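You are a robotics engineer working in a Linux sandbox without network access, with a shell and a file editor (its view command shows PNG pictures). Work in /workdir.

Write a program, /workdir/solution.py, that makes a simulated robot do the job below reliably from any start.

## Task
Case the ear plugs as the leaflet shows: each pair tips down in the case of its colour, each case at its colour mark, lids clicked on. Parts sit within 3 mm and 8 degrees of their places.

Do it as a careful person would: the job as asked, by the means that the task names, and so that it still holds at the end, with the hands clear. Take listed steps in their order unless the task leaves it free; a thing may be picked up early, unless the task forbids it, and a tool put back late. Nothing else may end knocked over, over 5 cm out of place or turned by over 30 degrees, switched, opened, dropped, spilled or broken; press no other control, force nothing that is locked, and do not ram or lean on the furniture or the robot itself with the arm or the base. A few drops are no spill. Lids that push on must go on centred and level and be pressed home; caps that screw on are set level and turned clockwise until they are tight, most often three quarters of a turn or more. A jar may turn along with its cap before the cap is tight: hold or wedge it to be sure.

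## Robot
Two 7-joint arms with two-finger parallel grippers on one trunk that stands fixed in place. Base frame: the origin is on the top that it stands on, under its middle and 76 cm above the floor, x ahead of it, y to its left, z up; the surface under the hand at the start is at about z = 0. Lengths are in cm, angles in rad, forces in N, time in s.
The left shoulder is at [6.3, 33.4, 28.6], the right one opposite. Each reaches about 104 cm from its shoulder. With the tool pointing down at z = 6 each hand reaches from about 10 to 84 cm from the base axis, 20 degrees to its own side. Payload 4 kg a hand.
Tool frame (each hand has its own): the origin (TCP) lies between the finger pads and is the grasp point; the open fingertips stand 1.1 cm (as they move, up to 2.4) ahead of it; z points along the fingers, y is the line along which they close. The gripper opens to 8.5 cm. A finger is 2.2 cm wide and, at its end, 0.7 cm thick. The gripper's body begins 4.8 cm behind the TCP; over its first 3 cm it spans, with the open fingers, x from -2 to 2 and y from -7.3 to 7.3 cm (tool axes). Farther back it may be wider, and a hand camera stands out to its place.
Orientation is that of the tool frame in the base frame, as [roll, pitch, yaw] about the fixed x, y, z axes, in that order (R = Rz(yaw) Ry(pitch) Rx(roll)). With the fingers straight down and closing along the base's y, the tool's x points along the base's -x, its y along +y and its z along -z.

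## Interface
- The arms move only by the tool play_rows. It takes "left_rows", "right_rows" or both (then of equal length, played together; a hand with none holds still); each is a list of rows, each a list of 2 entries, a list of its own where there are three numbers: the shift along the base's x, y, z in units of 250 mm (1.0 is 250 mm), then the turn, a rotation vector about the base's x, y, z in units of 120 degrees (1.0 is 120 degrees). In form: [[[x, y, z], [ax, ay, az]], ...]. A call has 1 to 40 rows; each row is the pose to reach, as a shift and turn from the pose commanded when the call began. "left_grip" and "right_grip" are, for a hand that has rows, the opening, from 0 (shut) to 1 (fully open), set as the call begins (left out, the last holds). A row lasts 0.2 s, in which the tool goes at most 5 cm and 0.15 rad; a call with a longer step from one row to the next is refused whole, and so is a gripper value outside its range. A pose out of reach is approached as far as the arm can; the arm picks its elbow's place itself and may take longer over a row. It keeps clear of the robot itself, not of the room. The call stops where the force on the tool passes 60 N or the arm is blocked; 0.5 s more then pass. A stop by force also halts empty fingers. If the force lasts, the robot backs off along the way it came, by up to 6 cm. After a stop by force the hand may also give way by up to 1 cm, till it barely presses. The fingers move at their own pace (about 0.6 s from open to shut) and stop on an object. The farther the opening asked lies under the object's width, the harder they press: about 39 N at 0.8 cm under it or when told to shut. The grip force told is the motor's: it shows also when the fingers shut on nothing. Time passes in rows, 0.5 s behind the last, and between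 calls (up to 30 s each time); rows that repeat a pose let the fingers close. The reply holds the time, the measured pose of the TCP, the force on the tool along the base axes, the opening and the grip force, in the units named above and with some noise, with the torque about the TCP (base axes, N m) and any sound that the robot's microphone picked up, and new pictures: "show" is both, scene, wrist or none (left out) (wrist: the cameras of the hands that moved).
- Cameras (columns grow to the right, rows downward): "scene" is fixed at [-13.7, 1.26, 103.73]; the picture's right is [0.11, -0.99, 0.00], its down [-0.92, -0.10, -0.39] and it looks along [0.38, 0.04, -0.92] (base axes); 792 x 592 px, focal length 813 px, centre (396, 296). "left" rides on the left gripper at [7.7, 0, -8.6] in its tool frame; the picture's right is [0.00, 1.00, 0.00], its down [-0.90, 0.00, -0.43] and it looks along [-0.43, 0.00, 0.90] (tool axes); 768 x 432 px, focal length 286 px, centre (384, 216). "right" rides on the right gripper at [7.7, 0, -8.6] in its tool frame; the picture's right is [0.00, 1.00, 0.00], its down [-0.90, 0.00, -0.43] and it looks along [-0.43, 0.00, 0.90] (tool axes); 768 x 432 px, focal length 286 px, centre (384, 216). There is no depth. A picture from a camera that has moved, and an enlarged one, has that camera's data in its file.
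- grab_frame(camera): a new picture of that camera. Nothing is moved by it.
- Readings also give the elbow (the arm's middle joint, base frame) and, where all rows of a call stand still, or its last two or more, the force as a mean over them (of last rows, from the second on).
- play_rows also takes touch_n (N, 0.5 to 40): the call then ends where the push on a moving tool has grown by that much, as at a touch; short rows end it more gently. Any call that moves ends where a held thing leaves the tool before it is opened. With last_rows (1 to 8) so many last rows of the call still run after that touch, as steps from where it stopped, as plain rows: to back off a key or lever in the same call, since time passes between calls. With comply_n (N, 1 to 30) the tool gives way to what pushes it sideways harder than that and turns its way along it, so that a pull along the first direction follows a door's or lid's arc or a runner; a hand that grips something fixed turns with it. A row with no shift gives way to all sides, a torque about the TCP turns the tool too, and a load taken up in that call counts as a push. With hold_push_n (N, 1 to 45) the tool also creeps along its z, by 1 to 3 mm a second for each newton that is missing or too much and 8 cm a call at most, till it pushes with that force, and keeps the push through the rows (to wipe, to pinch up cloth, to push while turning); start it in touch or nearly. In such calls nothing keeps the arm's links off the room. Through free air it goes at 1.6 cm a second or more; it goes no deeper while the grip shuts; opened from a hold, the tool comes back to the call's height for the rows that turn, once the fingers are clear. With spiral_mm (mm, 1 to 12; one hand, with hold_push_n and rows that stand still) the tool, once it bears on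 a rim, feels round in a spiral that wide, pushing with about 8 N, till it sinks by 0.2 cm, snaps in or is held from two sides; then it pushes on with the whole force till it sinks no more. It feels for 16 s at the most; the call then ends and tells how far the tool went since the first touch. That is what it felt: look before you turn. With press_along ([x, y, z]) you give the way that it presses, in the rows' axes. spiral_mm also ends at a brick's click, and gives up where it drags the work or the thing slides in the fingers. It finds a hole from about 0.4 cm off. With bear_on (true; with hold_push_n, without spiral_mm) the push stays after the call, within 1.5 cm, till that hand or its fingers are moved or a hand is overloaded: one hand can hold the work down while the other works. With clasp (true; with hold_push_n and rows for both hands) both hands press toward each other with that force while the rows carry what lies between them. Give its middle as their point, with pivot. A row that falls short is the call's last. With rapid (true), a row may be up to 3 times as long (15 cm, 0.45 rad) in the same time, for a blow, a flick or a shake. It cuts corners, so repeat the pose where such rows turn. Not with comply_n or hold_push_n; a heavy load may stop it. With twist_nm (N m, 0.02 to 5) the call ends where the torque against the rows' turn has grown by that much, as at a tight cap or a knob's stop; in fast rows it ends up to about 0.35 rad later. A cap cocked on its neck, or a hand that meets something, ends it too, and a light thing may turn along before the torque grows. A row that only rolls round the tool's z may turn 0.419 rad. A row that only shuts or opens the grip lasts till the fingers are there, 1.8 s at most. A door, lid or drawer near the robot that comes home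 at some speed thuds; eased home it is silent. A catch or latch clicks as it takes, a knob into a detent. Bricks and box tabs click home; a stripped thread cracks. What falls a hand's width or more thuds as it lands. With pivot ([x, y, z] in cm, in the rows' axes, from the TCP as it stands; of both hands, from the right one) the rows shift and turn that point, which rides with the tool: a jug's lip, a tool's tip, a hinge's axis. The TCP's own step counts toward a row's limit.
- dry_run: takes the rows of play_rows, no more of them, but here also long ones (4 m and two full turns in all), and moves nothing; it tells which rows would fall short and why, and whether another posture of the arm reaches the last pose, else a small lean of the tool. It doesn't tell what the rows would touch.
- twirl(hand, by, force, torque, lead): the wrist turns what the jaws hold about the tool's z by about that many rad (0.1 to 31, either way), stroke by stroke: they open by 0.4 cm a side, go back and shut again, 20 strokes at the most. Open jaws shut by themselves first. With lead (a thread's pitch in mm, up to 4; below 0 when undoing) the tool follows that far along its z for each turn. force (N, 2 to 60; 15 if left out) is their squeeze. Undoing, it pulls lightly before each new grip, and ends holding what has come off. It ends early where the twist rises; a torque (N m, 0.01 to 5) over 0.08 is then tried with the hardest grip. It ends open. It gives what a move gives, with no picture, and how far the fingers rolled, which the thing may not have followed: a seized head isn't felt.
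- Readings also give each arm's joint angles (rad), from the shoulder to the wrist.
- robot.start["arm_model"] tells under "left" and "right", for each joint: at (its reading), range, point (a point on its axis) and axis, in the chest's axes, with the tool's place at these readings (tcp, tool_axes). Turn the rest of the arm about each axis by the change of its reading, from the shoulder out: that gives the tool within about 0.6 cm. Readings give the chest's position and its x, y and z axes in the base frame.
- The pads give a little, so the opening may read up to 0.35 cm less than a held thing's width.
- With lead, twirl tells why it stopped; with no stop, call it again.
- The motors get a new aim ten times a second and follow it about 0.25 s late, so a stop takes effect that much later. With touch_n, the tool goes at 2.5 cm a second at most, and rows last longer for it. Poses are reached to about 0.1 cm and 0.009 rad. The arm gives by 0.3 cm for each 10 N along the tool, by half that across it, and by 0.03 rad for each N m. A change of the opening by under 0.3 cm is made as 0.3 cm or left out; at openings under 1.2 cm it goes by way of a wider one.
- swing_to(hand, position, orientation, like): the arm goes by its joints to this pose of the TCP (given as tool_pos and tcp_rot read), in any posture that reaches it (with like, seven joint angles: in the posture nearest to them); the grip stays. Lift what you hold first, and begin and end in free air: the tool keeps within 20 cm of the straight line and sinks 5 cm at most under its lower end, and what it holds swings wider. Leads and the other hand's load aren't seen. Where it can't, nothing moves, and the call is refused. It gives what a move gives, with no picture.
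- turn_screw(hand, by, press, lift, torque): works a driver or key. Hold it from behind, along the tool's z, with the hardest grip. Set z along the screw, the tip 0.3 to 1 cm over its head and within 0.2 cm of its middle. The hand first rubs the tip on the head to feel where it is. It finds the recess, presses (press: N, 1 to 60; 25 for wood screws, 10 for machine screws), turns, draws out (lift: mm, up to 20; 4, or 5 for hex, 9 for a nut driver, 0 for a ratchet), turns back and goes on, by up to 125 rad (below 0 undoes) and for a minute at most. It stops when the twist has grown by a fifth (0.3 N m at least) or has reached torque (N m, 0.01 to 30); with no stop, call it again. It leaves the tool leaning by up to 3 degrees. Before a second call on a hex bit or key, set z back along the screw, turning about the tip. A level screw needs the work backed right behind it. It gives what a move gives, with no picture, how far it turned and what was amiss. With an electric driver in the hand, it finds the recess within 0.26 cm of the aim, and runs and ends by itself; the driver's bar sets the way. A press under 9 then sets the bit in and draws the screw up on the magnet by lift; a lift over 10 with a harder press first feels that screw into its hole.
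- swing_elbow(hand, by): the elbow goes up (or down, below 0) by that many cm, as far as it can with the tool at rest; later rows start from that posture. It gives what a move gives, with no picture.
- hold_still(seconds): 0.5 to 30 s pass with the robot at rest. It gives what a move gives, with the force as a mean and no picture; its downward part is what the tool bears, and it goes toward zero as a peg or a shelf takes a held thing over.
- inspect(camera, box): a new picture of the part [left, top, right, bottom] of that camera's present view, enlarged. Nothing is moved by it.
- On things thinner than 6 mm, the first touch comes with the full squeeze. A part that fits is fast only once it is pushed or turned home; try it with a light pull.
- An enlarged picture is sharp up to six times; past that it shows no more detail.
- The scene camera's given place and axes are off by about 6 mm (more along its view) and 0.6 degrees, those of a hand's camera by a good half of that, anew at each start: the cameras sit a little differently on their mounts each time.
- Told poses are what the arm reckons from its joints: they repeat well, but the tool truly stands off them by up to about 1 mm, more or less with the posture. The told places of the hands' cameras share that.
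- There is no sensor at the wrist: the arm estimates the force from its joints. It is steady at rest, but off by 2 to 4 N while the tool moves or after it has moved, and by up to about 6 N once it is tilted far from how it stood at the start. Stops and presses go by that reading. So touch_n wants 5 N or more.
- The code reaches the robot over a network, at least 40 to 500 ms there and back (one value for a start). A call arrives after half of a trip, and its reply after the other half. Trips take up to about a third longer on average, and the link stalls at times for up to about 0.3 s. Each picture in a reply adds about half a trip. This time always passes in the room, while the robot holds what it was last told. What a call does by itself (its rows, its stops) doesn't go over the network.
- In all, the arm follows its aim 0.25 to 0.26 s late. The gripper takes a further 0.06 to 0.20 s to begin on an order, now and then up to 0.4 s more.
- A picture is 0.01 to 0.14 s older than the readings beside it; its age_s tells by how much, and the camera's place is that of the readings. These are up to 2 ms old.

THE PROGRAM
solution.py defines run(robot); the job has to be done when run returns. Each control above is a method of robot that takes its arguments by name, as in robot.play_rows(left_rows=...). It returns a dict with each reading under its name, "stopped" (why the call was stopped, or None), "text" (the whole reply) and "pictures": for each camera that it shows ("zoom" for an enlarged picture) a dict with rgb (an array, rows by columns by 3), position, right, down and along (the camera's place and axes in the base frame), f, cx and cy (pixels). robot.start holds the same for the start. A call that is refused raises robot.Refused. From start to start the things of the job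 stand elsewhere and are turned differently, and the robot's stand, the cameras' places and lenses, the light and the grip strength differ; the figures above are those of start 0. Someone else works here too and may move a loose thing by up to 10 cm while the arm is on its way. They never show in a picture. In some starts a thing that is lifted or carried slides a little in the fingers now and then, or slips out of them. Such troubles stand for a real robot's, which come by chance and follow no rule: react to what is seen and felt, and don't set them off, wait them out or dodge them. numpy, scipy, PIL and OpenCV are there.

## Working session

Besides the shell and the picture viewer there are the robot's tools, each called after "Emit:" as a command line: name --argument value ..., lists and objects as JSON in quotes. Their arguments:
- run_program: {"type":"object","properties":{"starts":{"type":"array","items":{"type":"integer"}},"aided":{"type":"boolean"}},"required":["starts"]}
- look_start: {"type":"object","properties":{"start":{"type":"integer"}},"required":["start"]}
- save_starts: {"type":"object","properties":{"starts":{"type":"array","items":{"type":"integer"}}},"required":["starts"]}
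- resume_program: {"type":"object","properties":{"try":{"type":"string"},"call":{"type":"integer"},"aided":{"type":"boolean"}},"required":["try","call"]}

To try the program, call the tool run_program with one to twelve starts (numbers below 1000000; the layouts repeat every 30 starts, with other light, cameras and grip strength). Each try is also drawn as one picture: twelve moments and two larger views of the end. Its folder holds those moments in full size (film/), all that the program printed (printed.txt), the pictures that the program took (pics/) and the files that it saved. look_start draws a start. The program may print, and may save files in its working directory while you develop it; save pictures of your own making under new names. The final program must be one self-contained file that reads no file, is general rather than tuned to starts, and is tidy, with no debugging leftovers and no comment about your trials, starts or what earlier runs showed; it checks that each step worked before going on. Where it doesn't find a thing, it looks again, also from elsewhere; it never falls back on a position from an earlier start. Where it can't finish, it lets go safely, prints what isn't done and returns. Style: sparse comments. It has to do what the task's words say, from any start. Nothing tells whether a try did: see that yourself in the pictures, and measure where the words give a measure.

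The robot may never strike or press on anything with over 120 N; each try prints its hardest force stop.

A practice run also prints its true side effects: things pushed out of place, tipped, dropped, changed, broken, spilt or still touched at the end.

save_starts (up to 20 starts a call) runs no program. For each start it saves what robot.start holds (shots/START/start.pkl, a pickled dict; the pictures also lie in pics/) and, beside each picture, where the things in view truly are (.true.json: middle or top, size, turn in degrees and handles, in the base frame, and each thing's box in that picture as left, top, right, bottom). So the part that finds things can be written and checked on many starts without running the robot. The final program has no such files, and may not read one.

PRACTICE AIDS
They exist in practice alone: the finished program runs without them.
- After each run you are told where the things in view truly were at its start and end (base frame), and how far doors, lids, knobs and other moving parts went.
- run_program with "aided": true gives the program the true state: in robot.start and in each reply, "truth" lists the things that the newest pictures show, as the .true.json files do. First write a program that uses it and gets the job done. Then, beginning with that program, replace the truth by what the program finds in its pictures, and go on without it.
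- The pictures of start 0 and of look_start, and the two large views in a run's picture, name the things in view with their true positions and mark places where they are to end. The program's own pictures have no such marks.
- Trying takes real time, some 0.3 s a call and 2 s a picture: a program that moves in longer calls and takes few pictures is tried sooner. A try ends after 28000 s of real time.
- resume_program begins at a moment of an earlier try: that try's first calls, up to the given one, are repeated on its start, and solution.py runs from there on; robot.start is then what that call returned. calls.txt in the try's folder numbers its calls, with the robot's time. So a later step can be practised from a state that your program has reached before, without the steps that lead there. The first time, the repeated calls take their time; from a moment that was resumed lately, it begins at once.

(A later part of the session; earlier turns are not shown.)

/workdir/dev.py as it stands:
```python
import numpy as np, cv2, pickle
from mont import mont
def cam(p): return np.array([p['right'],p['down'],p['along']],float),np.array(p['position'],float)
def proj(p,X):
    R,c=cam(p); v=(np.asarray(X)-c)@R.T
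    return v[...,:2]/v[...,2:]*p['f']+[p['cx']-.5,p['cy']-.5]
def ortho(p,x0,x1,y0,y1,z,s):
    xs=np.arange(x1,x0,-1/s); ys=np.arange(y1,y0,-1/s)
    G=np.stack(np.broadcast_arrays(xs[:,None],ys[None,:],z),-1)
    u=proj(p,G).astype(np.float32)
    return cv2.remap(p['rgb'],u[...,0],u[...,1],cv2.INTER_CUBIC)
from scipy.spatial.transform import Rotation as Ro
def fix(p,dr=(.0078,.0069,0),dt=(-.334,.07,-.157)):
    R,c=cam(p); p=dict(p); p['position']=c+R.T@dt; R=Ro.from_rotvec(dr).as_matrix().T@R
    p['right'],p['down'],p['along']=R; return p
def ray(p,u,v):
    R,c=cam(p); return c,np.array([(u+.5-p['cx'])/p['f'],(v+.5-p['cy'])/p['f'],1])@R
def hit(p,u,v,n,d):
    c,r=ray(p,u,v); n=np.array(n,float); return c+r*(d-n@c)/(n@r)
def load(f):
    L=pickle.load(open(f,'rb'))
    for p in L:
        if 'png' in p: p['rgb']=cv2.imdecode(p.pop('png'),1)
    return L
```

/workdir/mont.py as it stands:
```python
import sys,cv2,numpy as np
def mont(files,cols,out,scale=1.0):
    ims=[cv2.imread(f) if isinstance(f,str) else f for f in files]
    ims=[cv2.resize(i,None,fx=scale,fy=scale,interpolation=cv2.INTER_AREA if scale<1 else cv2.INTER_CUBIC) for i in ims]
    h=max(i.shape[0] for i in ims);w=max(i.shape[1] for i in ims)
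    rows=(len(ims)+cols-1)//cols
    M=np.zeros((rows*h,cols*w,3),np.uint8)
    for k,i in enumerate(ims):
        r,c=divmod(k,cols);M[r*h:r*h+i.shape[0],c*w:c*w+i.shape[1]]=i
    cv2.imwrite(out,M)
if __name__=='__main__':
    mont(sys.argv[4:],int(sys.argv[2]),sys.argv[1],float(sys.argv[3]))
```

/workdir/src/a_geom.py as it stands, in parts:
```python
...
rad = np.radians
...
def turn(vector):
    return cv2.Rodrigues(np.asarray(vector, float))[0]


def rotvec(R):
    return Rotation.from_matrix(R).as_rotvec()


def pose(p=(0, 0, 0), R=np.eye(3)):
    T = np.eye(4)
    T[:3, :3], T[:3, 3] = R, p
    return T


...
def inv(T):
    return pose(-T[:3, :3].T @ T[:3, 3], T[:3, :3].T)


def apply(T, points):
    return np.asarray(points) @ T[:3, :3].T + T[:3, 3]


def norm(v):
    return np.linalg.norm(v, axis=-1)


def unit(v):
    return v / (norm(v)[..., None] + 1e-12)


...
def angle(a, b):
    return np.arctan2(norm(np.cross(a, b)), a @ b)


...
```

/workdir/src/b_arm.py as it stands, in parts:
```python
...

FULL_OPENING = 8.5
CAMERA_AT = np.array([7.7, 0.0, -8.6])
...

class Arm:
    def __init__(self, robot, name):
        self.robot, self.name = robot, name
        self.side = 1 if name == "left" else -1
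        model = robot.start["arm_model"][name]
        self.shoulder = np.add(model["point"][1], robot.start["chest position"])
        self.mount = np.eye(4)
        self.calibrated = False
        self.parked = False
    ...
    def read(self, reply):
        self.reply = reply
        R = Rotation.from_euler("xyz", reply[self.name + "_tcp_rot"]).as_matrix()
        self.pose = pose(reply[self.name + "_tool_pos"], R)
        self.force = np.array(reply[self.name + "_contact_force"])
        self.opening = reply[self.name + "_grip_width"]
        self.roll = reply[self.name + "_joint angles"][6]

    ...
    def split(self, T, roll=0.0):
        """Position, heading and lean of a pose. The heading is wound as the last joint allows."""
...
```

```bash
cd /workdir && python3 - <<'E'
from dev import *
import glob
for f in sorted(glob.glob('runs/0*/log.pkl'))[-10:]:
    L=load(f); S={}
    for p in L:
        for t in p.get('truth') or []:
            if t['name'] in('sample stand','sampler leaflet','grey parts board','demonstration ear block'): S[t['name']]=(t['centre'],t['size'],t['yaw'])
    print(f[5:16],S.get('sample stand',[0])[0],S.get('grey parts board'),S.get('sampler leaflet',[0])[0],S.get('demonstration ear block'))
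mont([f'runs/008_start0/pics/{n}.png' for n in('039_right','040_zoom','049_zoom','070_zoom','083_right','086_zoom')],2,'v/m.png',1)
E
```

```text
009_start14 0 None 0 None
009_start17 [24.3, 5.0, 2.0] ([27.5, 5.0, 1.4], [70.0, 24.0, 2.8], -90.0) [51.0, 18.5, 13.3] ([21.5, 53.4, 2.1], [7.6, 11.2, 4.2], -90.0)
010_start12 [24.3, 5.0, 2.0] ([27.5, 5.0, 1.4], [70.0, 24.0, 2.8], -90.0) [51.0, 18.5, 13.3] ([21.5, 53.4, 2.1], [7.6, 11.2, 4.2], -90.0)
010_start15 0 None 0 None
010_start18 0 None 0 None
010_start23 [29.3, 0.0, 2.0] ([32.5, 0.0, 1.4], [70.0, 24.0, 2.8], -90.0) [56.0, 13.5, 13.3] ([26.5, 48.4, 2.1], [7.6, 11.2, 4.2], -90.0)
010_start27 [24.3, -5.0, 2.0] ([27.5, -5.0, 1.4], [70.0, 24.0, 2.8], -90.0) [51.0, 8.5, 13.3] ([21.5, 43.4, 2.1], [7.6, 11.2, 4.2], -90.0)
010_start28 0 None 0 None
010_start4/ [24.3, -5.0, 2.0] ([27.5, -5.0, 1.4], [70.0, 24.0, 2.8], -90.0) 0 None
010_start7/ 0 None 0 None
```

View /workdir/v/m.png

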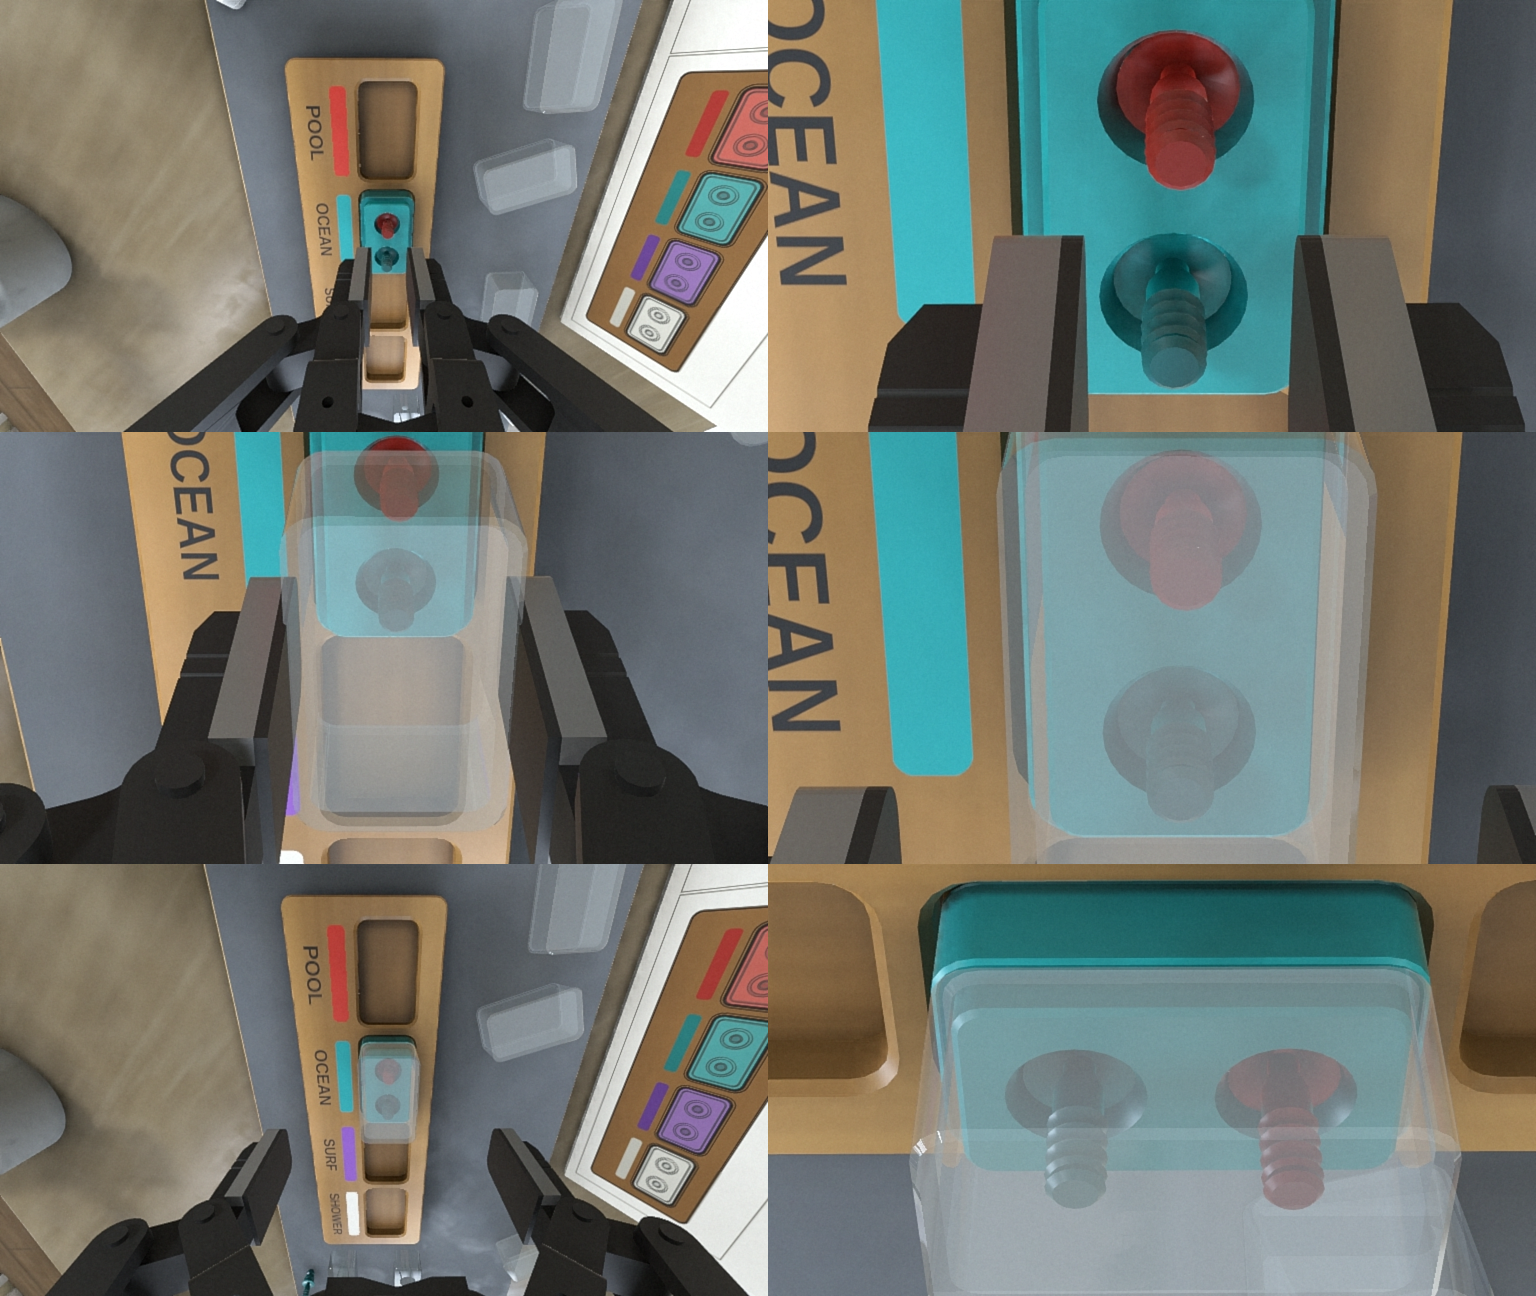

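```bash
cd /workdir
cat > src/b_parts.py <<'E'


# ---------------------------------------------------------------- shapes

COLOURS = ("red", "teal", "purple", "white")
BOARD_TOP, STAND_TOP = 0.9, 3.1
PLACES = (9.3, 3.1, -3.1, -9.3)
MARK_X, POCKET_X, POCKET_DEPTH = -1.48, 1.2, 0.7
HOLE_X, PLUG_SEAT, LID_SEAT = 1.15, 0.5, 1.8
CUBE = np.array(list(itertools.product((-1.0, 1.0), repeat=3)))


def box(x, y, z):
    """A box, as the matrix that takes the cube from -1 to 1 there."""
    spans = np.array([x, y, z], float)
    return pose(spans.mean(1), np.diag((spans[:, 1] - spans[:, 0]) / 2))


def bar(a, b, half_x, half_y):
    """A box from a to b, both in the y-z plane."""
    a, b = np.array(a), np.array(b)
    return pose((a + b) / 2, np.c_[X * half_x, np.cross(unit(b - a), X) * half_y, (b - a) / 2])


def ring(half_x, half_y, radius, z, at=(0, 0)):
    points = []
    for k, (sx, sy) in enumerate(((1, 1), (-1, 1), (-1, -1), (1, -1))):
        a = (k + np.linspace(0, 1, 6)) * np.pi / 2
        points.append(np.c_[at[0] + sx * (half_x - radius) + radius * np.cos(a),
                            at[1] + sy * (half_y - radius) + radius * np.sin(a), np.full(6, z)])
    return np.vstack(points)


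def circle(radius, z, at=(0, 0)):
    a = np.linspace(0, 2 * np.pi, 20, endpoint=False)
    return np.c_[at[0] + radius * np.cos(a), at[1] + radius * np.sin(a), np.full(20, z)]


def lathe(*profile):
    return np.vstack([circle(r, z) for z, r in profile])


@dataclass
class Shape:
    """Convex pieces make the silhouette; rims are flat outlines that face up. The origin is at the foot."""
    pieces: list
    rims: list
    boxes: list
    middle: float


CASE = Shape([np.vstack([ring(2.7, 1.6, 0.55, 0.05), ring(2.7, 1.6, 0.55, 1.75)]),
              np.vstack([ring(2.5, 1.4, 0.45, 1.8), ring(2.5, 1.4, 0.45, 2.15), ring(2.35, 1.3, 0.35, 2.3)])],
             [(circle(0.78, 2.3, (x, 0)), "dark") for x in (-HOLE_X, HOLE_X)],
             [box((-2.7, 2.7), (-1.6, 1.6), (0, 2.3))], 1.15)
LID = Shape([np.vstack([ring(2.7, 1.6, 0.55, 0), ring(2.7, 1.6, 0.55, 2.1), ring(2.5, 1.4, 0.35, 2.3)])],
            [], CASE.boxes, 1.15)
PLUG = Shape([lathe((0, 0.18), (0.45, 0.375), (0.93, 0.515), (1.47, 0.62)),
              lathe((1.47, 0.3), (2.95, 0.3), (3.0, 0.25))], [],
             [box((-0.55, 0.55), (-0.55, 0.55), (0.2, 1.55)), box((-0.3, 0.3), (-0.3, 0.3), (0, 3))], 1.5)
STAND = Shape([np.vstack([ring(4.16, 13.01, 0.6, 0), ring(4.2, 13.1, 0.6, -2.2)])],
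              [(ring(0.45, 2.5, 0.2, 0, (MARK_X, y)), "any") for y in PLACES],
              [box((-4.2, 4.2), (-13.1, 13.1), (-2.2, 0))], 0.0)
BOARD = Shape([], [(ring(12, 35, 0.01, 0), "any")],
              [box((-12, 12), (-35, 35), (-2, 0))] +
              [box((x - 1.25, x + 1.25), (-33.4, -17.2), (0, 1.9)) for x in (-6.2, 0.2)], 0.0)
LEAFLET = Shape([], [], [pose(R=turn(Y * rad(20))) @ box((0, 3), (-21, 21), (0, 28.5))], 0.0)
SHAPES = {"case": CASE, "plug": PLUG, "lid": LID}


@dataclass(eq=False)
class Thing:
    kind: str
    colour: str
    pose: np.ndarray
    score: float = 0.0

    @property
    def shape(self):
        return SHAPES[self.kind]

    @property
    def centre(self):
        return apply(self.pose, Z * self.shape.middle)

    @property
    def tilt(self):
        return angle(self.pose[:3, 2], Z)

    @property
    def name(self):
        return f"{self.colour} {self.kind}"


FULL_OPENING = 8.5


def fingertip(opening):
    """How far the fingertips stand ahead of the TCP."""
    return np.sqrt(5.75 ** 2 - (opening / 2 - 0.55) ** 2) - 3.3


def fingers(opening):
    """Boxes of the two fingers in the tool frame; the pads come first."""
    w, tip = opening / 2, fingertip(opening)
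    one = [box((-1.1, 1.1), (w, w + 0.7), (tip - 3.8, tip)),
           bar((0, w + 1.0, tip - 1.9), (0, w + 1.35, tip - 3.6), 0.75, 0.5),
           box((-1.95, 1.95), (w + 0.1, w + 1.4), (tip - 5.1, tip - 3.8)),
           bar((0, w + 0.75, tip - 4.45), (0, 1.3, -7.7), 1.95, 0.65),
           bar((0, w + 1.3, tip - 3.6), (0, w + 2.4, tip - 5.4), 1.35, 0.65),
           bar((0, w + 2.4, tip - 5.4), (0, 3.3 + 0.8 * w, -8.0), 1.35, 0.65)]
    return np.array([mirror @ part for part in one for mirror in (np.eye(4), np.diag([1.0, -1, 1, 1]))])


HAND = np.array([box((-3.8, 3.8), (-4.3, 4.3), (-14, -7)), box((-4.2, 4.2), (-4.2, 4.2), (-33, -14)),
                 pose((7.7, 0, -8.6), turn(Y * rad(-25.5))) @ box((-1.7, 1.7), (-2.3, 2.3), (-3, 0.3))])
E
cat > src/c_vision.py <<'E'


# ---------------------------------------------------------------- pictures

def cue(rgb, name):
    """Grows by about 1 from the surroundings to a thing of that colour."""
    r, g, b = np.moveaxis(rgb, -1, 0)
    total = r + g + b + 30
    if name == "red":
        return np.minimum(np.minimum(r - g, r - b), r - 2 * g + b) / total / 0.3
    if name == "teal":
        return (np.minimum(g, b) - r) / total / 0.22
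    if name == "purple":
        return np.minimum(b - g, 2 * (r - g)) / total / 0.18
    if name == "wood":
        return np.clip((r - b) / total / 0.16, 0, 1.2)
    if name == "dark":
        return -np.log(total) / 0.5
    return np.log(np.minimum(np.minimum(r, g), b) + 10) / (0.7 if name == "white" else 0.2)


class View:
    """A hand camera's picture, with a mask of what the fingers hide."""

    def __init__(self, picture, arm):
        self.arm, self.tool = arm, arm.pose
        self.rgb = cv2.GaussianBlur(np.asarray(picture["rgb"], np.float32), (0, 0), 0.7)
        self.told = pose(picture["position"], turn(rotvec(np.c_[picture["right"], picture["down"], picture["along"]])))
        self.f, self.centre = picture["f"], np.array([picture["cx"], picture["cy"]]) - 0.5
        self.hidden = np.zeros(self.rgb.shape[:2], np.uint8)
        self.hide(self.tool @ np.concatenate([fingers(arm.opening), HAND[:1]]), 0.05 if arm.calibrated else 0.5)

    @property
    def camera(self):
        return self.told @ self.arm.mount

    def project(self, points):
        q = apply(inv(self.camera), points)
        return q[..., :2] / np.maximum(q[..., 2:], 0.5) * self.f + self.centre

    def scale(self, point):
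        return self.f / max(apply(inv(self.camera), point)[2], 0.5)

    def hide(self, boxes, margin):
        for B in boxes:
            corners = self.project(apply(B, CUBE * (1 + margin / norm(B[:3, :3].T))))
            cv2.fillConvexPoly(self.hidden, cv2.convexHull(np.clip(corners, -2e4, 2e4).astype(np.int32)), 1)

    def sample(self, uv):
        """Colours at a grid of picture points, and where they count."""
        uv = np.clip(uv, -9, 9000).astype(np.float32)
        hidden = cv2.remap(self.hidden, uv, None, cv2.INTER_NEAREST, borderValue=1)
        return cv2.remap(self.rgb, uv, None, cv2.INTER_LINEAR, borderMode=cv2.BORDER_REPLICATE), hidden == 0


def along_loop(points, uv, spacing):
    """Evenly spaced points of a closed outline, their pixels and their outward normals."""
    edges = np.roll(uv, -1, 0) - uv
    ends = np.r_[0, np.cumsum(norm(edges))]
    s = np.arange(spacing / 2, max(ends[-1], spacing), max(spacing, ends[-1] / 400))
    k = np.minimum(np.searchsorted(ends, s), len(uv)) - 1
    t = ((s - ends[k]) / (ends[k + 1] - ends[k] + 1e-9))[:, None]
    outward = np.sign(np.sum(uv[:, 0] * edges[:, 1] - uv[:, 1] * edges[:, 0]))
    return points[k] + t * (np.roll(points, -1, 0)[k] - points[k]), unit(edges[k, ::-1]) * (outward, -outward)


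def outlines(shape, T, view, colour):
    """What the view should show of the shape: points, normals in the picture and cue of each outline."""
    spacing = max(2.5, 0.12 * view.scale(T[:3, 3]))
    hulls, found = [], []
    for piece in shape.pieces:
        points = apply(T, piece)
        uv = view.project(points)
        k = cv2.convexHull(uv.astype(np.float32), returnPoints=False)[:, 0]
        hulls.append((points[k], uv[k]))
    for own in hulls:
        points, normals = along_loop(*own, spacing)
        for other in hulls:
            if other is not own:
                corners, inward = along_loop(other[1], other[1], spacing)
                outside = ((view.project(points)[:, None] - corners) * inward).sum(2).max(1) > 0.3
                points, normals = points[outside], normals[outside]
        found.append((points, normals, colour))
    if unit(view.camera[:3, 3] - T[:3, 3]) @ T[:3, 2] > 0.25:
        for rim, name in shape.rims:
            points = apply(T, rim)
            found.append((*along_loop(points, view.project(points), spacing), name))
    return [outline for outline in found if len(outline[0])]


def find_edges(shape, T, view, colour, reach):
    """Searches across the outlines, reach cm to each side.

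    Gives for each point in sight: the point, the slope of its pixel offset with its place, the edge's offset in
    pixels and the edge's strength from 0 to 1; also the share of the points that is in sight.
    """
    scale = view.scale(T[:3, 3])
    step = max(reach * scale, 1.5) / 8
    span = int(np.ceil(max(1.0, 0.025 * scale) / step))
    across = step * np.arange(-9 - span, 10 + span)
    camera, rows, total = view.camera, [np.zeros((0, 8))], 1
    for points, normals, name in outlines(shape, T, view, colour):
        grid = view.project(points)[:, None] + across[:, None] * normals[:, None]
        aside = normals[:, None, ::-1] * (1, -1) * max(0.8, 0.04 * scale)
        samples = [view.sample(grid + k * aside) for k in (-1, 0, 1)]
        rgb, seen = np.mean([s[0] for s in samples], 0), samples[1][1]
        if name == "any":
            rise = norm(rgb[:, :-2 * span] - rgb[:, 2 * span:]) / (rgb[:, span:-span].mean(2) + 20) / 0.2
        else:
            level = cue(rgb, name)
            rise = (level[:, :-2 * span] - level[:, 2 * span:]) / 0.5
        rise *= seen[:, :-2 * span] & seen[:, 2 * span:]
        peak = (rise[:, 1:-1] >= rise[:, :-2]) & (rise[:, 1:-1] >= rise[:, 2:])
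        k = np.argmax(peak * np.tanh(rise[:, 1:-1]) * (1 - 0.6 * np.linspace(-1, 1, 17) ** 2), 1)
        i = np.arange(len(k))
        a, b, c = rise[i, k], rise[i, k + 1], rise[i, k + 2]
        offset = step * (k - 8 + np.clip(0.5 * (a - c) / np.minimum(a - 2 * b + c, -1e-6), -0.5, 0.5))
        q = apply(inv(camera), points)
        slope = np.c_[normals, -(normals * q[:, :2]).sum(1) / q[:, 2]] * (view.f / q[:, 2:]) @ camera[:3, :3].T
        in_sight = seen[:, 9:10 + 2 * span].all(1) & (q[:, 2] > 1)
        rows.append(np.c_[points, slope, offset, np.clip(b, 0, 1) * peak[i, k]][in_sight])
        total += len(points)
    rows = np.vstack(rows)
    return rows[:, :3], rows[:, 3:6], rows[:, 6], rows[:, 7], len(rows) / total


def robust_step(J, offsets, weights, tolerance, stiffness, pull):
    step = np.zeros(J.shape[1])
    for _ in range(4):
        w = weights / (1 + ((offsets - J @ step) / tolerance) ** 2) / tolerance ** 2
        step = np.linalg.solve(J.T @ (J * w[:, None]) + stiffness, J.T @ (w * offsets) + stiffness @ pull)
    return step


def nudged(T, step, about):
    R = turn(step[3:])
    return pose(about + step[:3] + R @ (T[:3, 3] - about), R @ T[:3, :3])


FREE = (3, 3, 3, 1, 1, 1)
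FLAT = (3, 3, 1e-3, 1e-4, 1e-4, 1)


def fit(shape, start, views, colour, reaches=(0.6, 0.4, 0.25, 0.15, 0.1), play=FREE, axes=np.eye(3)):
    """Moves the shape onto its edges in the views. Gives its pose and a score from 0 to 1.

    Play tells how far it may well lie from the start, along and about the given axes.
    """
    T, frame = start, np.kron(np.eye(2), axes)
    stiffness = frame @ np.diag(1 / np.square(play)) @ frame.T
    for reach in reaches:
        centre = apply(T, Z * shape.middle)
        found = [find_edges(shape, T, view, colour, reach) for view in views]
        points, slopes, offsets, strengths = (np.concatenate(part) for part in list(zip(*found))[:4])
        pull = np.r_[apply(start, Z * shape.middle) - centre, rotvec(start[:3, :3] @ T[:3, :3].T)]
        J = np.c_[slopes, np.cross(points - centre, slopes)]
        tolerance = np.maximum(0.5, 0.35 * reach * norm(slopes))
        T = nudged(T, robust_step(J, offsets, 0.2 * strengths, tolerance, stiffness, pull), centre)
    return T, agreement(shape, T, views, colour)


def agreement(shape, T, views, colour):
    hits = sights = 0.0
    for view in views:
        _, slopes, offsets, strengths, share = find_edges(shape, T, view, colour, 0.12)
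        if len(offsets):
            hits += share * np.mean(strengths / (1 + (offsets / np.maximum(1.0, 0.06 * norm(slopes))) ** 4))
            sights += share
    return hits / max(sights, 0.3)


def calibrate(arm, stand, views):
    """Finds how the hand's camera sits on its mount, along with the stand's pose."""
    stiffness = np.diag(1 / np.square([9, 9, 1e-3, 1e-4, 1e-4, 1, 0.5, 0.5, 0.5, 0.02, 0.02, 0.02]))
    for reach in (0.5, 0.4, 0.3, 0.2, 0.15, 0.1, 0.1):
        parts = []
        for view in views:
            near = fit(STAND, stand, [view], "wood", (0.8, 0.5), FLAT)[0] if reach == 0.5 else stand
            points, slopes, offsets, strengths, _ = find_edges(STAND, near, view, "wood", reach)
            offsets += (slopes * (points - apply(stand @ inv(near), points))).sum(1)
            R, eye = view.camera[:3, :3], view.camera[:3, 3]
            parts.append(np.c_[slopes, np.cross(points - stand[:3, 3], slopes), -slopes @ R,
                               -np.cross(points - eye, slopes) @ R, offsets, strengths])
        parts = np.vstack(parts)
        pull = -np.r_[np.zeros(6), arm.mount[:3, 3], rotvec(arm.mount[:3, :3])]
        step = robust_step(parts[:, :12], parts[:, 12], 0.2 * parts[:, 13], max(0.5, 5 * reach), stiffness, pull)
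        stand = nudged(stand, step[:6], stand[:3, 3])
        arm.mount = arm.mount @ pose(step[6:9], turn(step[9:]))
    return stand, agreement(STAND, stand, views, "wood")
E
cat > lib.py <<'E'
import glob,pickle,time,sys,os
for _f in sorted(glob.glob('/workdir/src/[a-w]_*.py')): exec(compile(open(_f).read(),_f,'exec'))
from dev import load
from mont import mont
STANDS={4:(24.3,-5),15:(24.3,-5),18:(24.3,-5),27:(24.3,-5),7:(29.3,-5),12:(24.3,5),17:(24.3,5),0:(29.3,0),14:(29.3,0),23:(29.3,0),28:(24.3,0)}
class Fake:
    def __init__(s,name): s.name=name; s.mount=np.eye(4); s.calibrated=False
def mkview(p,arm):
    arm.pose,arm.opening=p['tool'],p['opening']; v=View(p,arm); v.p=p; return v
def draw(v,items,mask=True,k=1):
    im=cv2.resize(np.ascontiguousarray(v.p['rgb'][...,::-1] if hasattr(v,'p') else v.rgb[...,::-1].astype(np.uint8)),None,fx=k,fy=k,interpolation=cv2.INTER_CUBIC)
    if mask:
        cs,_=cv2.findContours(v.hidden,cv2.RETR_LIST,cv2.CHAIN_APPROX_NONE); cv2.drawContours(im,[c*k for c in cs],-1,(0,255,255),1)
    for sh,T in items:
        for P,n,c in outlines(sh,T,v,'any'):
            for u in v.project(P): cv2.circle(im,tuple(np.clip(np.round((u+.5)*k-.5),-9999,9999).astype(int).tolist()),0 if k==1 else 1,(0,255,0),-1)
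    return im
def sets():
    for f in sorted(glob.glob('/workdir/runs/009_*/log.pkl')+glob.glob('/workdir/runs/010_*/log.pkl')):
        yield int(f.split('start')[1].split('/')[0]),load(f)
E
mv src/b_arm.py src/e_arm.py
python3 - <<'E'
import re
s=open('/workdir/src/e_arm.py').read()
a=s.index('FULL_OPENING = 8.5'); b=s.index('class Arm')
open('/workdir/src/e_arm.py','w').write(s[:a]+s[b:])
E
cat > t1.py <<'E'
from lib import *
mounts={}
for s,L in sets():
    for h in('right','left'):
        arm=Fake(h); V=[mkview(p,arm) for p in L if p['hand']==h and p['name'].startswith('sv')]
        t=time.time(); T,sc=calibrate(arm,pose((STANDS[s][0]+.3,STANDS[s][1]-.3,3.1)),V)
        print(s,h,(T[:2,3]-STANDS[s]).round(3),rotvec(T[:3,:3])[2].round(4),round(sc,2),arm.mount[:3,3].round(2),rotvec(arm.mount[:3,:3]).round(4),[round(agreement(STAND,T,[v],'wood'),2) for v in V],round(time.time()-t,2))
        mounts[s,h]=arm.mount
    if s==23:
        arm.calibrated=True
        P=[p for p in L if p['hand']=='left']; V=[mkview(P[i],arm) for i in(1,4,6,7,18,19)]
        mont([draw(v,[(STAND,T)]) for v in V],2,'v/m.png')
pickle.dump(mounts,open('mounts.pkl','wb'))
E
python3 t1.py
```

```text
14 right [-0.032  0.021] 0.001 0.77 [ 0.18 -0.14 -0.05] [ 0.0053 -0.017  -0.0034] [np.float64(0.74), np.float64(0.69), np.float64(0.79), np.float64(0.63), np.float64(0.84), np.float64(0.78)] 0.17
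14 left [-0.064  0.012] 0.0003 0.7 [-0.23 -0.21  0.62] [ 0.0026  0.0037 -0.0038] [np.float64(0.63), np.float64(0.59), np.float64(0.59), np.float64(0.33), np.float64(0.89), np.float64(0.73)] 0.16
17 right [0.059 0.036] 0.0007 0.73 [ 0.1  -0.31  0.56] [-0.01    0.0091  0.0029] [np.float64(0.59), np.float64(0.71), np.float64(0.65), np.float64(0.69), np.float64(0.8), np.float64(0.82)] 0.17
17 left [0.021 0.017] -0.002 0.77 [ 0.18 -0.2   0.48] [0.0053 0.003  0.0051] [np.float64(0.73), np.float64(0.73), np.float64(0.69), 0.0, np.float64(0.74), np.float64(0.9)] 0.16
12 right [-0.082 -0.033] 0.0025 0.8 [0.04 0.1  0.01] [ 0.0038  0.011  -0.0026] [np.float64(0.75), np.float64(0.83), np.float64(0.69), np.float64(0.61), np.float64(0.84), np.float64(0.94)] 0.18
12 left [ 0.04  -0.164] 0.0006 0.79 [0.28 0.3  0.33] [ 0.0061 -0.0039  0.0027] [np.float64(0.72), np.float64(0.74), np.float64(0.8), 0.0, np.float64(0.78), np.float64(0.93)] 0.17
15 right [0.017 0.077] -0.0015 0.77 [ 0.01 -0.05  0.28] [-0.0004  0.0145  0.0069] [np.float64(0.71), np.float64(0.68), np.float64(0.71), np.float64(0.3), np.float64(0.8), np.float64(0.92)] 0.16
15 left [-0.041  0.123] -0.0011 0.72 [ 0.06 -0.13  0.36] [-0.0009 -0.0004  0.    ] [np.float64(0.68), np.float64(0.61), np.float64(0.69), np.float64(0.39), np.float64(0.7), np.float64(0.93)] 0.16
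18 right [0.053 0.053] -0.0029 0.8 [-0.49 -0.01 -0.05] [0.0021 0.0066 0.0061] [np.float64(0.73), np.float64(0.74), np.float64(0.77), np.float64(0.32), np.float64(0.81), np.float64(0.96)] 0.17
18 left [0.063 0.156] -0.0004 0.79 [ 0.32 -0.06  0.29] [-0.0075 -0.      0.0025] [np.float64(0.78), np.float64(0.69), np.float64(0.75), np.float64(0.43), np.float64(0.87), np.float64(0.94)] 0.17
23 right [-0.123 -0.089] -0.0027 0.79 [ 0.34 -0.23  1.06] [ 0.0015 -0.0043  0.0046] [np.float64(0.87), np.float64(0.75), np.float64(0.81), np.float64(0.58), np.float64(0.7), np.float64(0.82)] 0.17
23 left [-0.138 -0.03 ] -0.0012 0.78 [ 0.28 -0.15  0.75] [ 0.0024  0.0041 -0.0039] [np.float64(0.7), np.float64(0.68), np.float64(0.73), np.float64(0.41), np.float64(0.93), np.float64(0.79)] 0.15
27 right [ 0.367 -0.431] 0.0085 0.3 [-1.    0.41  0.  ] [ 0.0154  0.0433 -0.0048] [np.float64(0.31), np.float64(0.29), np.float64(0.51), np.float64(0.02), np.float64(0.32), np.float64(0.18)] 0.15
27 left [-0.009  0.154] -0.0 0.74 [ 0.2  -0.06 -0.24] [-0.0019 -0.0026  0.0056] [np.float64(0.7), np.float64(0.61), np.float64(0.7), np.float64(0.56), np.float64(0.83), np.float64(0.9)] 0.15
28 right [0.042 0.054] -0.0009 0.83 [-0.07 -0.17 -0.03] [-0.0073 -0.0009  0.0076] [np.float64(0.79), np.float64(0.73), np.float64(0.78), np.float64(0.53), np.float64(0.92), np.float64(0.95)] 0.15
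28 left [-0.012  0.101] 0.0004 0.82 [0.13 0.17 0.45] [ 0.0054  0.0011 -0.0017] [np.float64(0.78), np.float64(0.73), np.float64(0.79), np.float64(0.33), np.float64(0.82), np.float64(0.95)] 0.15
4 right [0.401 0.161] 0.0011 0.68 [0.08 0.24 1.49] [ 0.0152  0.0134 -0.002 ] [np.float64(0.89), np.float64(0.8), np.float64(0.83), 0.0, np.float64(0.73), np.float64(0.22)] 0.15
4 left [0.032 0.095] -0.0013 0.73 [ 0.09 -0.52  0.23] [-0.0049  0.0017  0.0057] [np.float64(0.66), np.float64(0.59), np.float64(0.64), np.float64(0.53), np.float64(0.81), np.float64(0.94)] 0.15
7 right [0.042 0.02 ] -0.0003 0.76 [0.24 0.19 0.17] [ 0.012   0.0008 -0.0017] [np.float64(0.65), np.float64(0.74), np.float64(0.76), 0.0, np.float64(0.91), np.float64(0.72)] 0.15
7 left [ 0.042 -0.012] -0.0011 0.69 [-0.08 -0.49 -0.1 ] [-0.0047  0.0018  0.0027] [np.float64(0.63), np.float64(0.59), np.float64(0.62), np.float64(0.57), np.float64(0.87), np.float64(0.72)] 0.15
```

View /workdir/v/m.png

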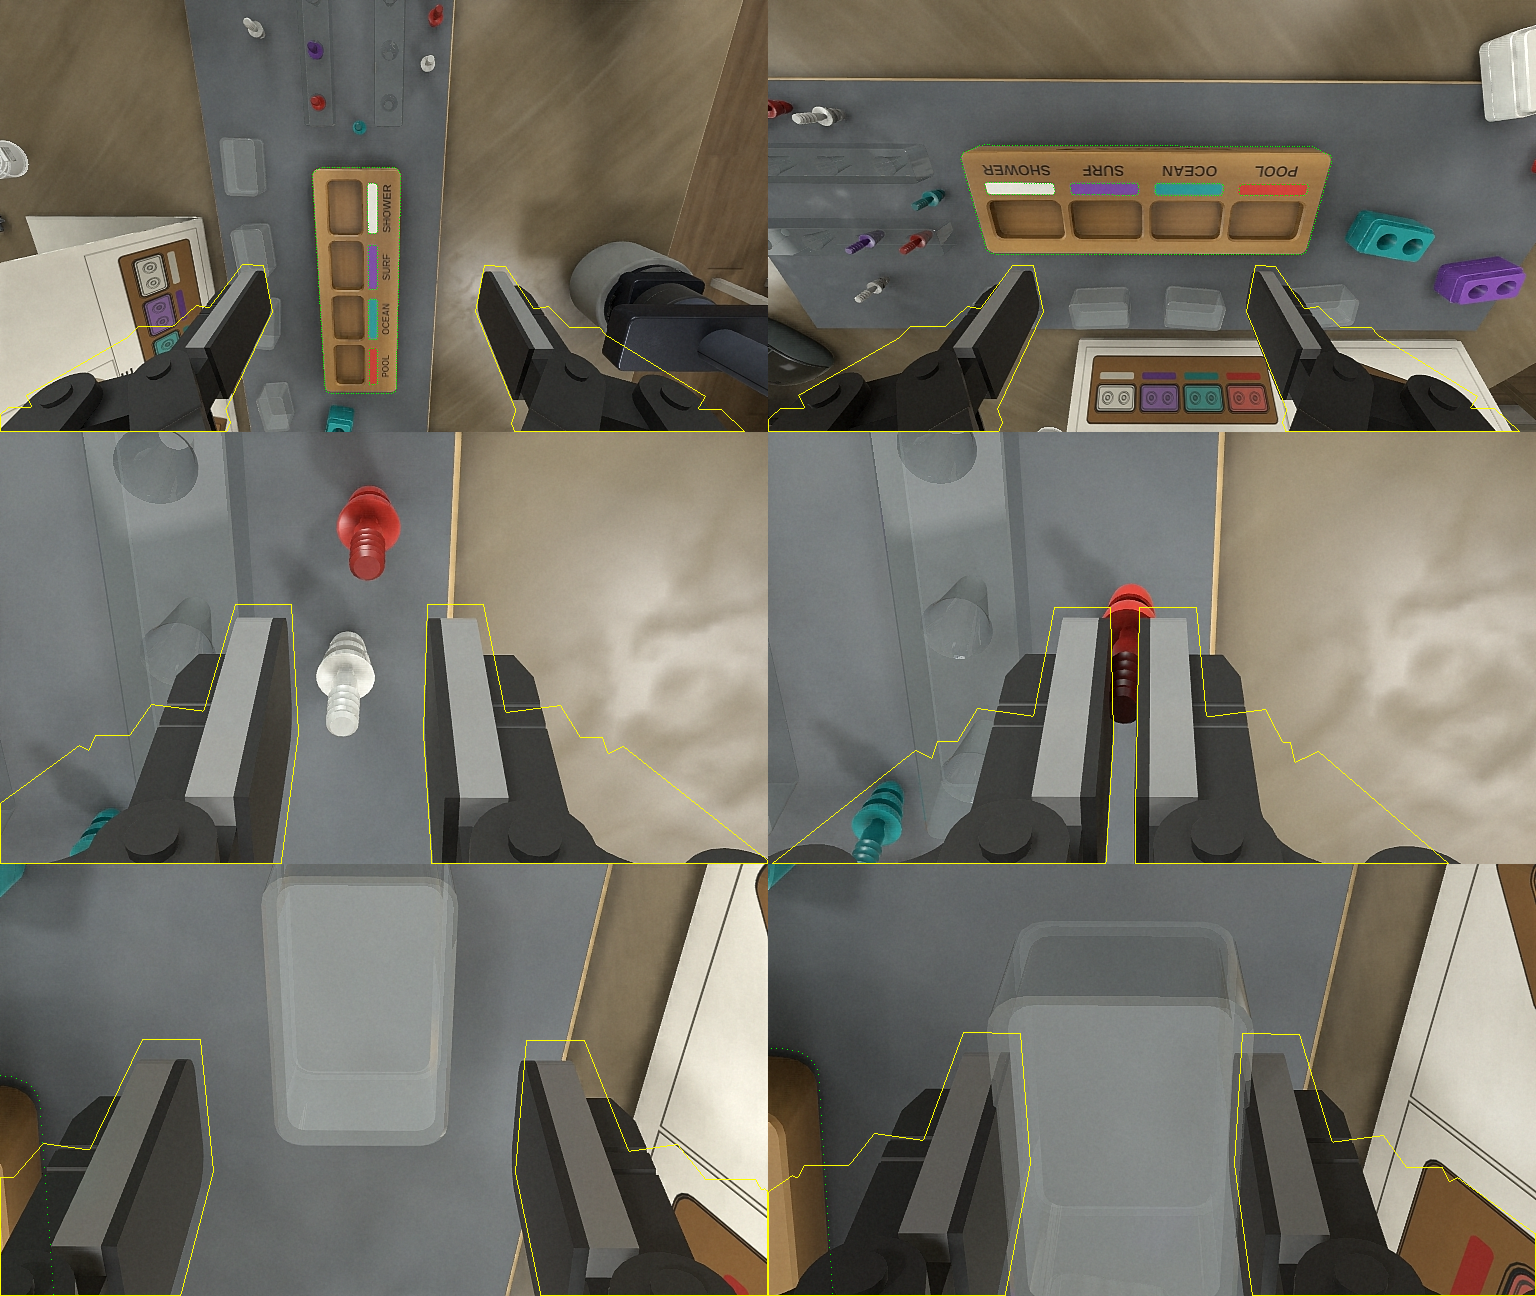

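```bash
cd /workdir && python3 - <<'E'
s=open('src/b_parts.py').read()
a=s.index('    one = [box((-1.1'); b=s.index('    return np.array([mirror')
s=s[:a]+'''    one = [box((-1.1, 1.1), (w, w + 0.7), (tip - 3.8, tip)),
           box((-0.75, 0.75), (w + 0.7, w + 1.3), (tip - 3.8, tip - 1.15)),
           box((-1.9, 1.9), (w + 0.1, w + 1.25), (tip - 5.1, tip - 3.9)),
           bar((0, w + 0.7, tip - 4.5), (0, 1.3, -7.7), 1.9, 0.6),
           bar((0, w + 1.0, tip - 4.3), (0, w + 2.4, tip - 6.3), 1.35, 0.6),
           bar((0, w + 2.4, tip - 6.1), (0, 3.6 + 0.7 * w, -8.0), 1.35, 0.65)]
'''+s[b:]
open('src/b_parts.py','w').write(s)
s=open('src/c_vision.py').read()
s=s[:s.index('def calibrate')].rstrip()+'\n'
s=s.replace("return np.clip((r - b) / total / 0.16, 0, 1.2)","return np.clip((r - b) / total / 0.14, 0, 1) - np.clip(cue(rgb, \"red\"), 0, 1)")
open('src/c_vision.py','w').write(s)
E
cat > src/d_find.py <<'E'


# ---------------------------------------------------------------- finding things

CELL = 0.15


class Chart:
    """A top view of part of the bench; rows go along x, columns along y."""

    def __init__(self, x, y):
        self.xy = np.stack(np.meshgrid(np.arange(*x, CELL), np.arange(*y, CELL), indexing="ij"), -1)

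    def layer(self, view, z):
        """The view laid on a level plane, and where it shows that plane steeply enough."""
        rgb, seen = view.sample(view.project(np.dstack([self.xy, np.full(self.xy.shape[:2], z)])))
        eye = view.camera[:3, 3]
        return rgb, seen & (norm(self.xy - eye[:2]) < 1.5 * (eye[2] - z))

    def within(self, T, x, y):
        u, v = np.moveaxis((self.xy - T[:2, 3]) @ T[:2, :2], -1, 0)
        return (x[0] < u) & (u < x[1]) & (y[0] < v) & (v < y[1])

    def scan(self, image, pattern, radius, yaws):
        """The best match of a pattern at each place, and its turn. A pattern is a list of (weight, area)."""
        r = CELL * np.arange(-int(radius / CELL), int(radius / CELL) + 1)
        x, y = np.meshgrid(r, r, indexing="ij")
        scores = []
        for a in yaws:
            areas = pattern(x * np.cos(a) + y * np.sin(a), y * np.cos(a) - x * np.sin(a))
            kernel = sum(weight * area / area.sum() for weight, area in areas)
            scores.append(cv2.filter2D(np.float32(image), -1, np.float32(kernel), borderType=cv2.BORDER_CONSTANT))
        return np.max(scores, 0), np.asarray(yaws)[np.argmax(scores, 0)]

    def best(self, scores, yaws, z):
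        at = np.unravel_index(np.argmax(scores), scores.shape)
        return pose((*self.xy[at], z), turn(Z * yaws[at])), scores[at]


def rim_distance(u, v, half_u, half_v):
    return np.maximum(abs(u) - half_u, abs(v) - half_v)


def stand_pattern(u, v):
    rim = rim_distance(u, v, 4.2, 13.1)
    mark = np.min([rim_distance(u - MARK_X, v - y, 0.45, 2.5) for y in PLACES], 0)
    return [(1, (rim < 0) & (mark > 0) & ((rim > -0.7) | (mark < 0.4))), (-0.5, mark < 0),
            (-0.5, (rim > 0) & (rim < 1))]


def spot_stand(view, near=None):
    """The stand's rough pose in one view, and a score."""
    if near is None:
        chart, yaws = Chart((8, 52), (-38, 38)), rad(np.arange(-24, 25, 3))
    else:
        chart, yaws = Chart(near[0, 3] + np.array([-11, 11]), near[1, 3] + np.array([-18, 18])), [heading_of(near)]
    rgb, seen = chart.layer(view, STAND_TOP)
    scores = chart.scan((np.clip(cue(rgb, "wood"), 0, 1) - 0.5) * seen, stand_pattern, 15, yaws)
    return fit(STAND, chart.best(*scores, STAND_TOP)[0], [view], "any", (0.5, 0.3, 0.2), FLAT)[0], scores[0].max()


def heading_of(T):
    return np.arctan2(T[1, 0], T[0, 0])


def calibrate(arm, stand, views):
    """Finds how the hand's camera sits on its mount, along with the stand's pose."""
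    stiffness = np.diag(1 / np.square([9, 9, 1e-3, 1e-4, 1e-4, 1, 0.5, 0.5, 0.5, 0.02, 0.02, 0.02]))
    spotted = {view: T for view in views for T, score in [spot_stand(view, stand)] if score > 0.45}
    if len(spotted) < 3:
        return stand, 0.0
    for k, reach in enumerate((0.4, 0.4, 0.3, 0.2, 0.15, 0.1, 0.1)):
        parts = []
        for view, near in spotted.items():
            near = stand if k else near
            points, slopes, offsets, strengths, _ = find_edges(STAND, near, view, "any", reach)
            offsets += (slopes * (points - apply(stand @ inv(near), points))).sum(1)
            R, eye = view.camera[:3, :3], view.camera[:3, 3]
            parts.append(np.c_[slopes, np.cross(points - stand[:3, 3], slopes), -slopes @ R,
                               -np.cross(points - eye, slopes) @ R, offsets, strengths])
        parts = np.vstack(parts)
        pull = -np.r_[np.zeros(6), arm.mount[:3, 3], rotvec(arm.mount[:3, :3])]
        tolerance = 5 * reach if k else 8
        step = robust_step(parts[:, :12], parts[:, 12], parts[:, 13], tolerance, stiffness, pull)
        stand = nudged(stand, step[:6], stand[:3, 3])
        arm.mount = arm.mount @ pose(step[6:9], turn(step[9:]))
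    return stand, agreement(STAND, stand, list(spotted), "any")
E
cat > t1.py <<'E'
from lib import *
mounts={}
for s,L in sets():
    for h in('right','left'):
        arm=Fake(h); V=[mkview(p,arm) for p in L if p['hand']==h and p['name'].startswith('sv')]
        t=time.time(); S=[spot_stand(v) for v in V[:3]]; T=max(S,key=lambda a:a[1])[0]
        T,sc=calibrate(arm,T,V)
        print(s,h,[round(float(a[1]),2) for a in S],(T[:2,3]-STANDS[s]).round(2),rotvec(T[:3,:3])[2].round(4),round(sc,2),arm.mount[:3,3].round(2),rotvec(arm.mount[:3,:3]).round(3),np.round([agreement(STAND,T,[v],'any') for v in V],2),round(time.time()-t,2))
        mounts[s,h]=arm.mount
pickle.dump(mounts,open('mounts.pkl','wb'))
E
python3 t1.py
```

```text
14 right [0.63, 0.86, 0.52] [-0.04 -0.  ] 0.0001 0.93 [-0.08 -0.2  -0.12] [ 0.001 -0.008 -0.001] [0.92 0.96 0.96 0.54 0.83 0.96] 0.54
14 left [0.74, 0.74, 0.35] [-0.06  0.01] 0.0022 0.9 [-0.2  -0.17  0.58] [ 0.004  0.003 -0.005] [0.91 0.9  0.76 0.24 0.88 0.91] 0.51
17 right [0.4, 0.72, 0.58] [0.03 0.03] -0.0019 0.89 [ 0.16 -0.19  0.33] [-0.006  0.006  0.005] [0.78 0.87 0.85 0.79 0.95 0.88] 0.5
17 left [0.85, 0.61, 0.23] [0.01 0.05] -0.0015 0.89 [ 0.22 -0.23  0.42] [0.004 0.002 0.004] [0.94 0.93 0.81 0.   0.93 0.74] 0.5
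12 right [0.51, 0.89, 0.7] [-0.09 -0.01] 0.0021 0.93 [ 0.05  0.23 -0.06] [ 0.009  0.011 -0.002] [0.94 0.97 0.88 0.77 0.95 0.89] 0.54
12 left [0.88, 0.69, 0.31] [ 0.02 -0.13] 0.0006 0.92 [0.34 0.25 0.25] [ 0.003 -0.005  0.002] [0.92 0.93 0.87 0.   0.92 0.94] 0.52
15 right [0.75, 0.81, 0.37] [-0.04  0.09] -0.0015 0.91 [0.28 0.02 0.05] [0.002 0.003 0.004] [0.89 0.9  0.83 0.08 0.96 0.9 ] 0.51
15 left [0.63, 0.81, 0.5] [-0.05  0.07] 0.0001 0.9 [ 0.05 -0.05  0.28] [ 0.003  0.001 -0.002] [0.92 0.85 0.9  0.44 0.94 0.89] 0.53
18 right [0.8, 0.83, 0.38] [0.04 0.05] -0.0013 0.88 [-0.35 -0.07 -0.16] [-0.001  0.001  0.003] [0.89 0.84 0.79 0.19 0.94 0.84] 0.52
18 left [0.64, 0.87, 0.53] [0.06 0.12] 0.0006 0.92 [0.32 0.   0.25] [-0.005  0.001  0.001] [0.96 0.85 0.93 0.53 0.95 0.9 ] 0.54
23 right [0.59, 0.77, 0.46] [-0.12 -0.14] -0.0023 0.88 [ 0.36 -0.32  0.84] [-0.004 -0.006  0.004] [0.95 0.96 0.89 0.4  0.76 0.86] 0.52
23 left [0.75, 0.79, 0.37] [-0.13 -0.04] -0.0012 0.94 [ 0.37 -0.17  0.7 ] [ 0.001  0.001 -0.004] [0.95 0.92 0.89 0.22 0.93 0.95] 0.51
27 right [0.7, 0.7, 0.35] [-0.05  0.1 ] -0.0023 0.9 [-0.12 -0.13  1.05] [0.004 0.002 0.005] [0.92 0.85 0.87 0.2  0.92 0.9 ] 0.51
27 left [0.66, 0.84, 0.57] [-0.01  0.09] 0.0022 0.92 [ 0.16  0.04 -0.34] [ 0.002 -0.     0.004] [0.93 0.88 0.92 0.69 0.97 0.88] 0.53
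28 right [0.67, 0.86, 0.58] [0.03 0.05] -0.0007 0.91 [-0.05 -0.19 -0.09] [-0.009 -0.002  0.007] [0.93 0.92 0.9  0.58 0.98 0.82] 0.55
28 left [0.79, 0.85, 0.38] [-0.03  0.1 ] -0.001 0.93 [0.13 0.03 0.39] [-0.001  0.001 -0.001] [0.96 0.88 0.81 0.05 0.95 0.95] 0.51
4 right [0.73, 0.76, 0.34] [-0.02  0.01] 0.0024 0.88 [-0.03 -0.3   0.78] [-0.     0.006 -0.007] [0.93 0.86 0.77 0.   0.94 0.79] 0.5
4 left [0.64, 0.83, 0.51] [0.05 0.05] 0.0004 0.87 [ 0.08 -0.46  0.16] [-0.002  0.003  0.004] [0.89 0.84 0.9  0.51 0.95 0.79] 0.52
7 right [0.7, 0.72, 0.32] [ 0.05 -0.04] -0.0017 0.93 [0.2  0.1  0.07] [ 0.007  0.002 -0.001] [0.96 0.91 0.9  0.   0.92 0.94] 0.52
7 left [0.64, 0.83, 0.53] [ 0.04 -0.02] -0.0011 0.88 [-0.21 -0.42 -0.18] [-0.003  0.006  0.003] [0.91 0.87 0.91 0.63 0.85 0.88] 0.54
```

```bash
cd /workdir && cat >> src/d_find.py <<'E'


def standing_out(chart, view, z):
    """How much each place of the plane at z looks like each colour, and like a lid; NaN where unseen."""
    rgb, seen = chart.layer(view, z)
    light = cue(rgb, "white")
    coarse = np.where(seen, light, np.median(light[seen]) if seen.any() else 0)[::3, ::3]
    ground = cv2.medianBlur(np.uint8(np.clip(coarse * 30, 0, 255)), 25)
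    light = light - cv2.resize(ground / np.float32(30), light.shape[::-1])
    cues = np.array([cue(rgb, colour) for colour in COLOURS[:3]] + [light])
    return np.where(seen, cues, np.nan)


def hull(chart, views, z):
    """What nearly all views agree on at height z, for each colour."""
    layers = np.sort([standing_out(chart, view, z) for view in views], 0)
    count = np.isfinite(layers).sum(0)
    return np.where(count > 1, np.take_along_axis(layers, (np.maximum(count - 1, 0) // 3)[None], 0)[0], 0)
E
cat > t2.py <<'E'
from lib import *
mounts=pickle.load(open('mounts.pkl','rb')); ims=[]
for s,L in sets():
    if s not in map(int,sys.argv[1:]): continue
    A={h:Fake(h) for h in('right','left')}
    for h in A: A[h].mount=mounts[s,h]; A[h].calibrated=True
    V=[mkview(p,A[p['hand']]) for p in L if p['name'].startswith('sv')]
    ch=Chart((8,52),(-50,50)); t=time.time()
    H=np.array([hull(ch,V,z) for z in(.6,1.4,2.2,3.0)]); print(time.time()-t)
    M=H.max(0)
    im=np.clip(M[0,...,None]*[0,0,1]*(M[0,...,None]>0)+np.clip(M[1,...,None],0,9)*[.8,.8,0]+np.clip(M[2,...,None],0,9)*[1,0,.7],0,1)*255
    ims.append(im[::-1,::-1].astype(np.uint8))
    for W in (M[3],H[2,3]*2.5): ims.append(np.repeat(np.clip(W*200+30,0,255)[::-1,::-1,None],3,2).astype(np.uint8))
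mont(ims,3,'v/m.png')
E
python3 t2.py 17 7 23 18
```

```text
0.857795238494873
0.7860689163208008
0.8091037273406982
0.8411810398101807
```

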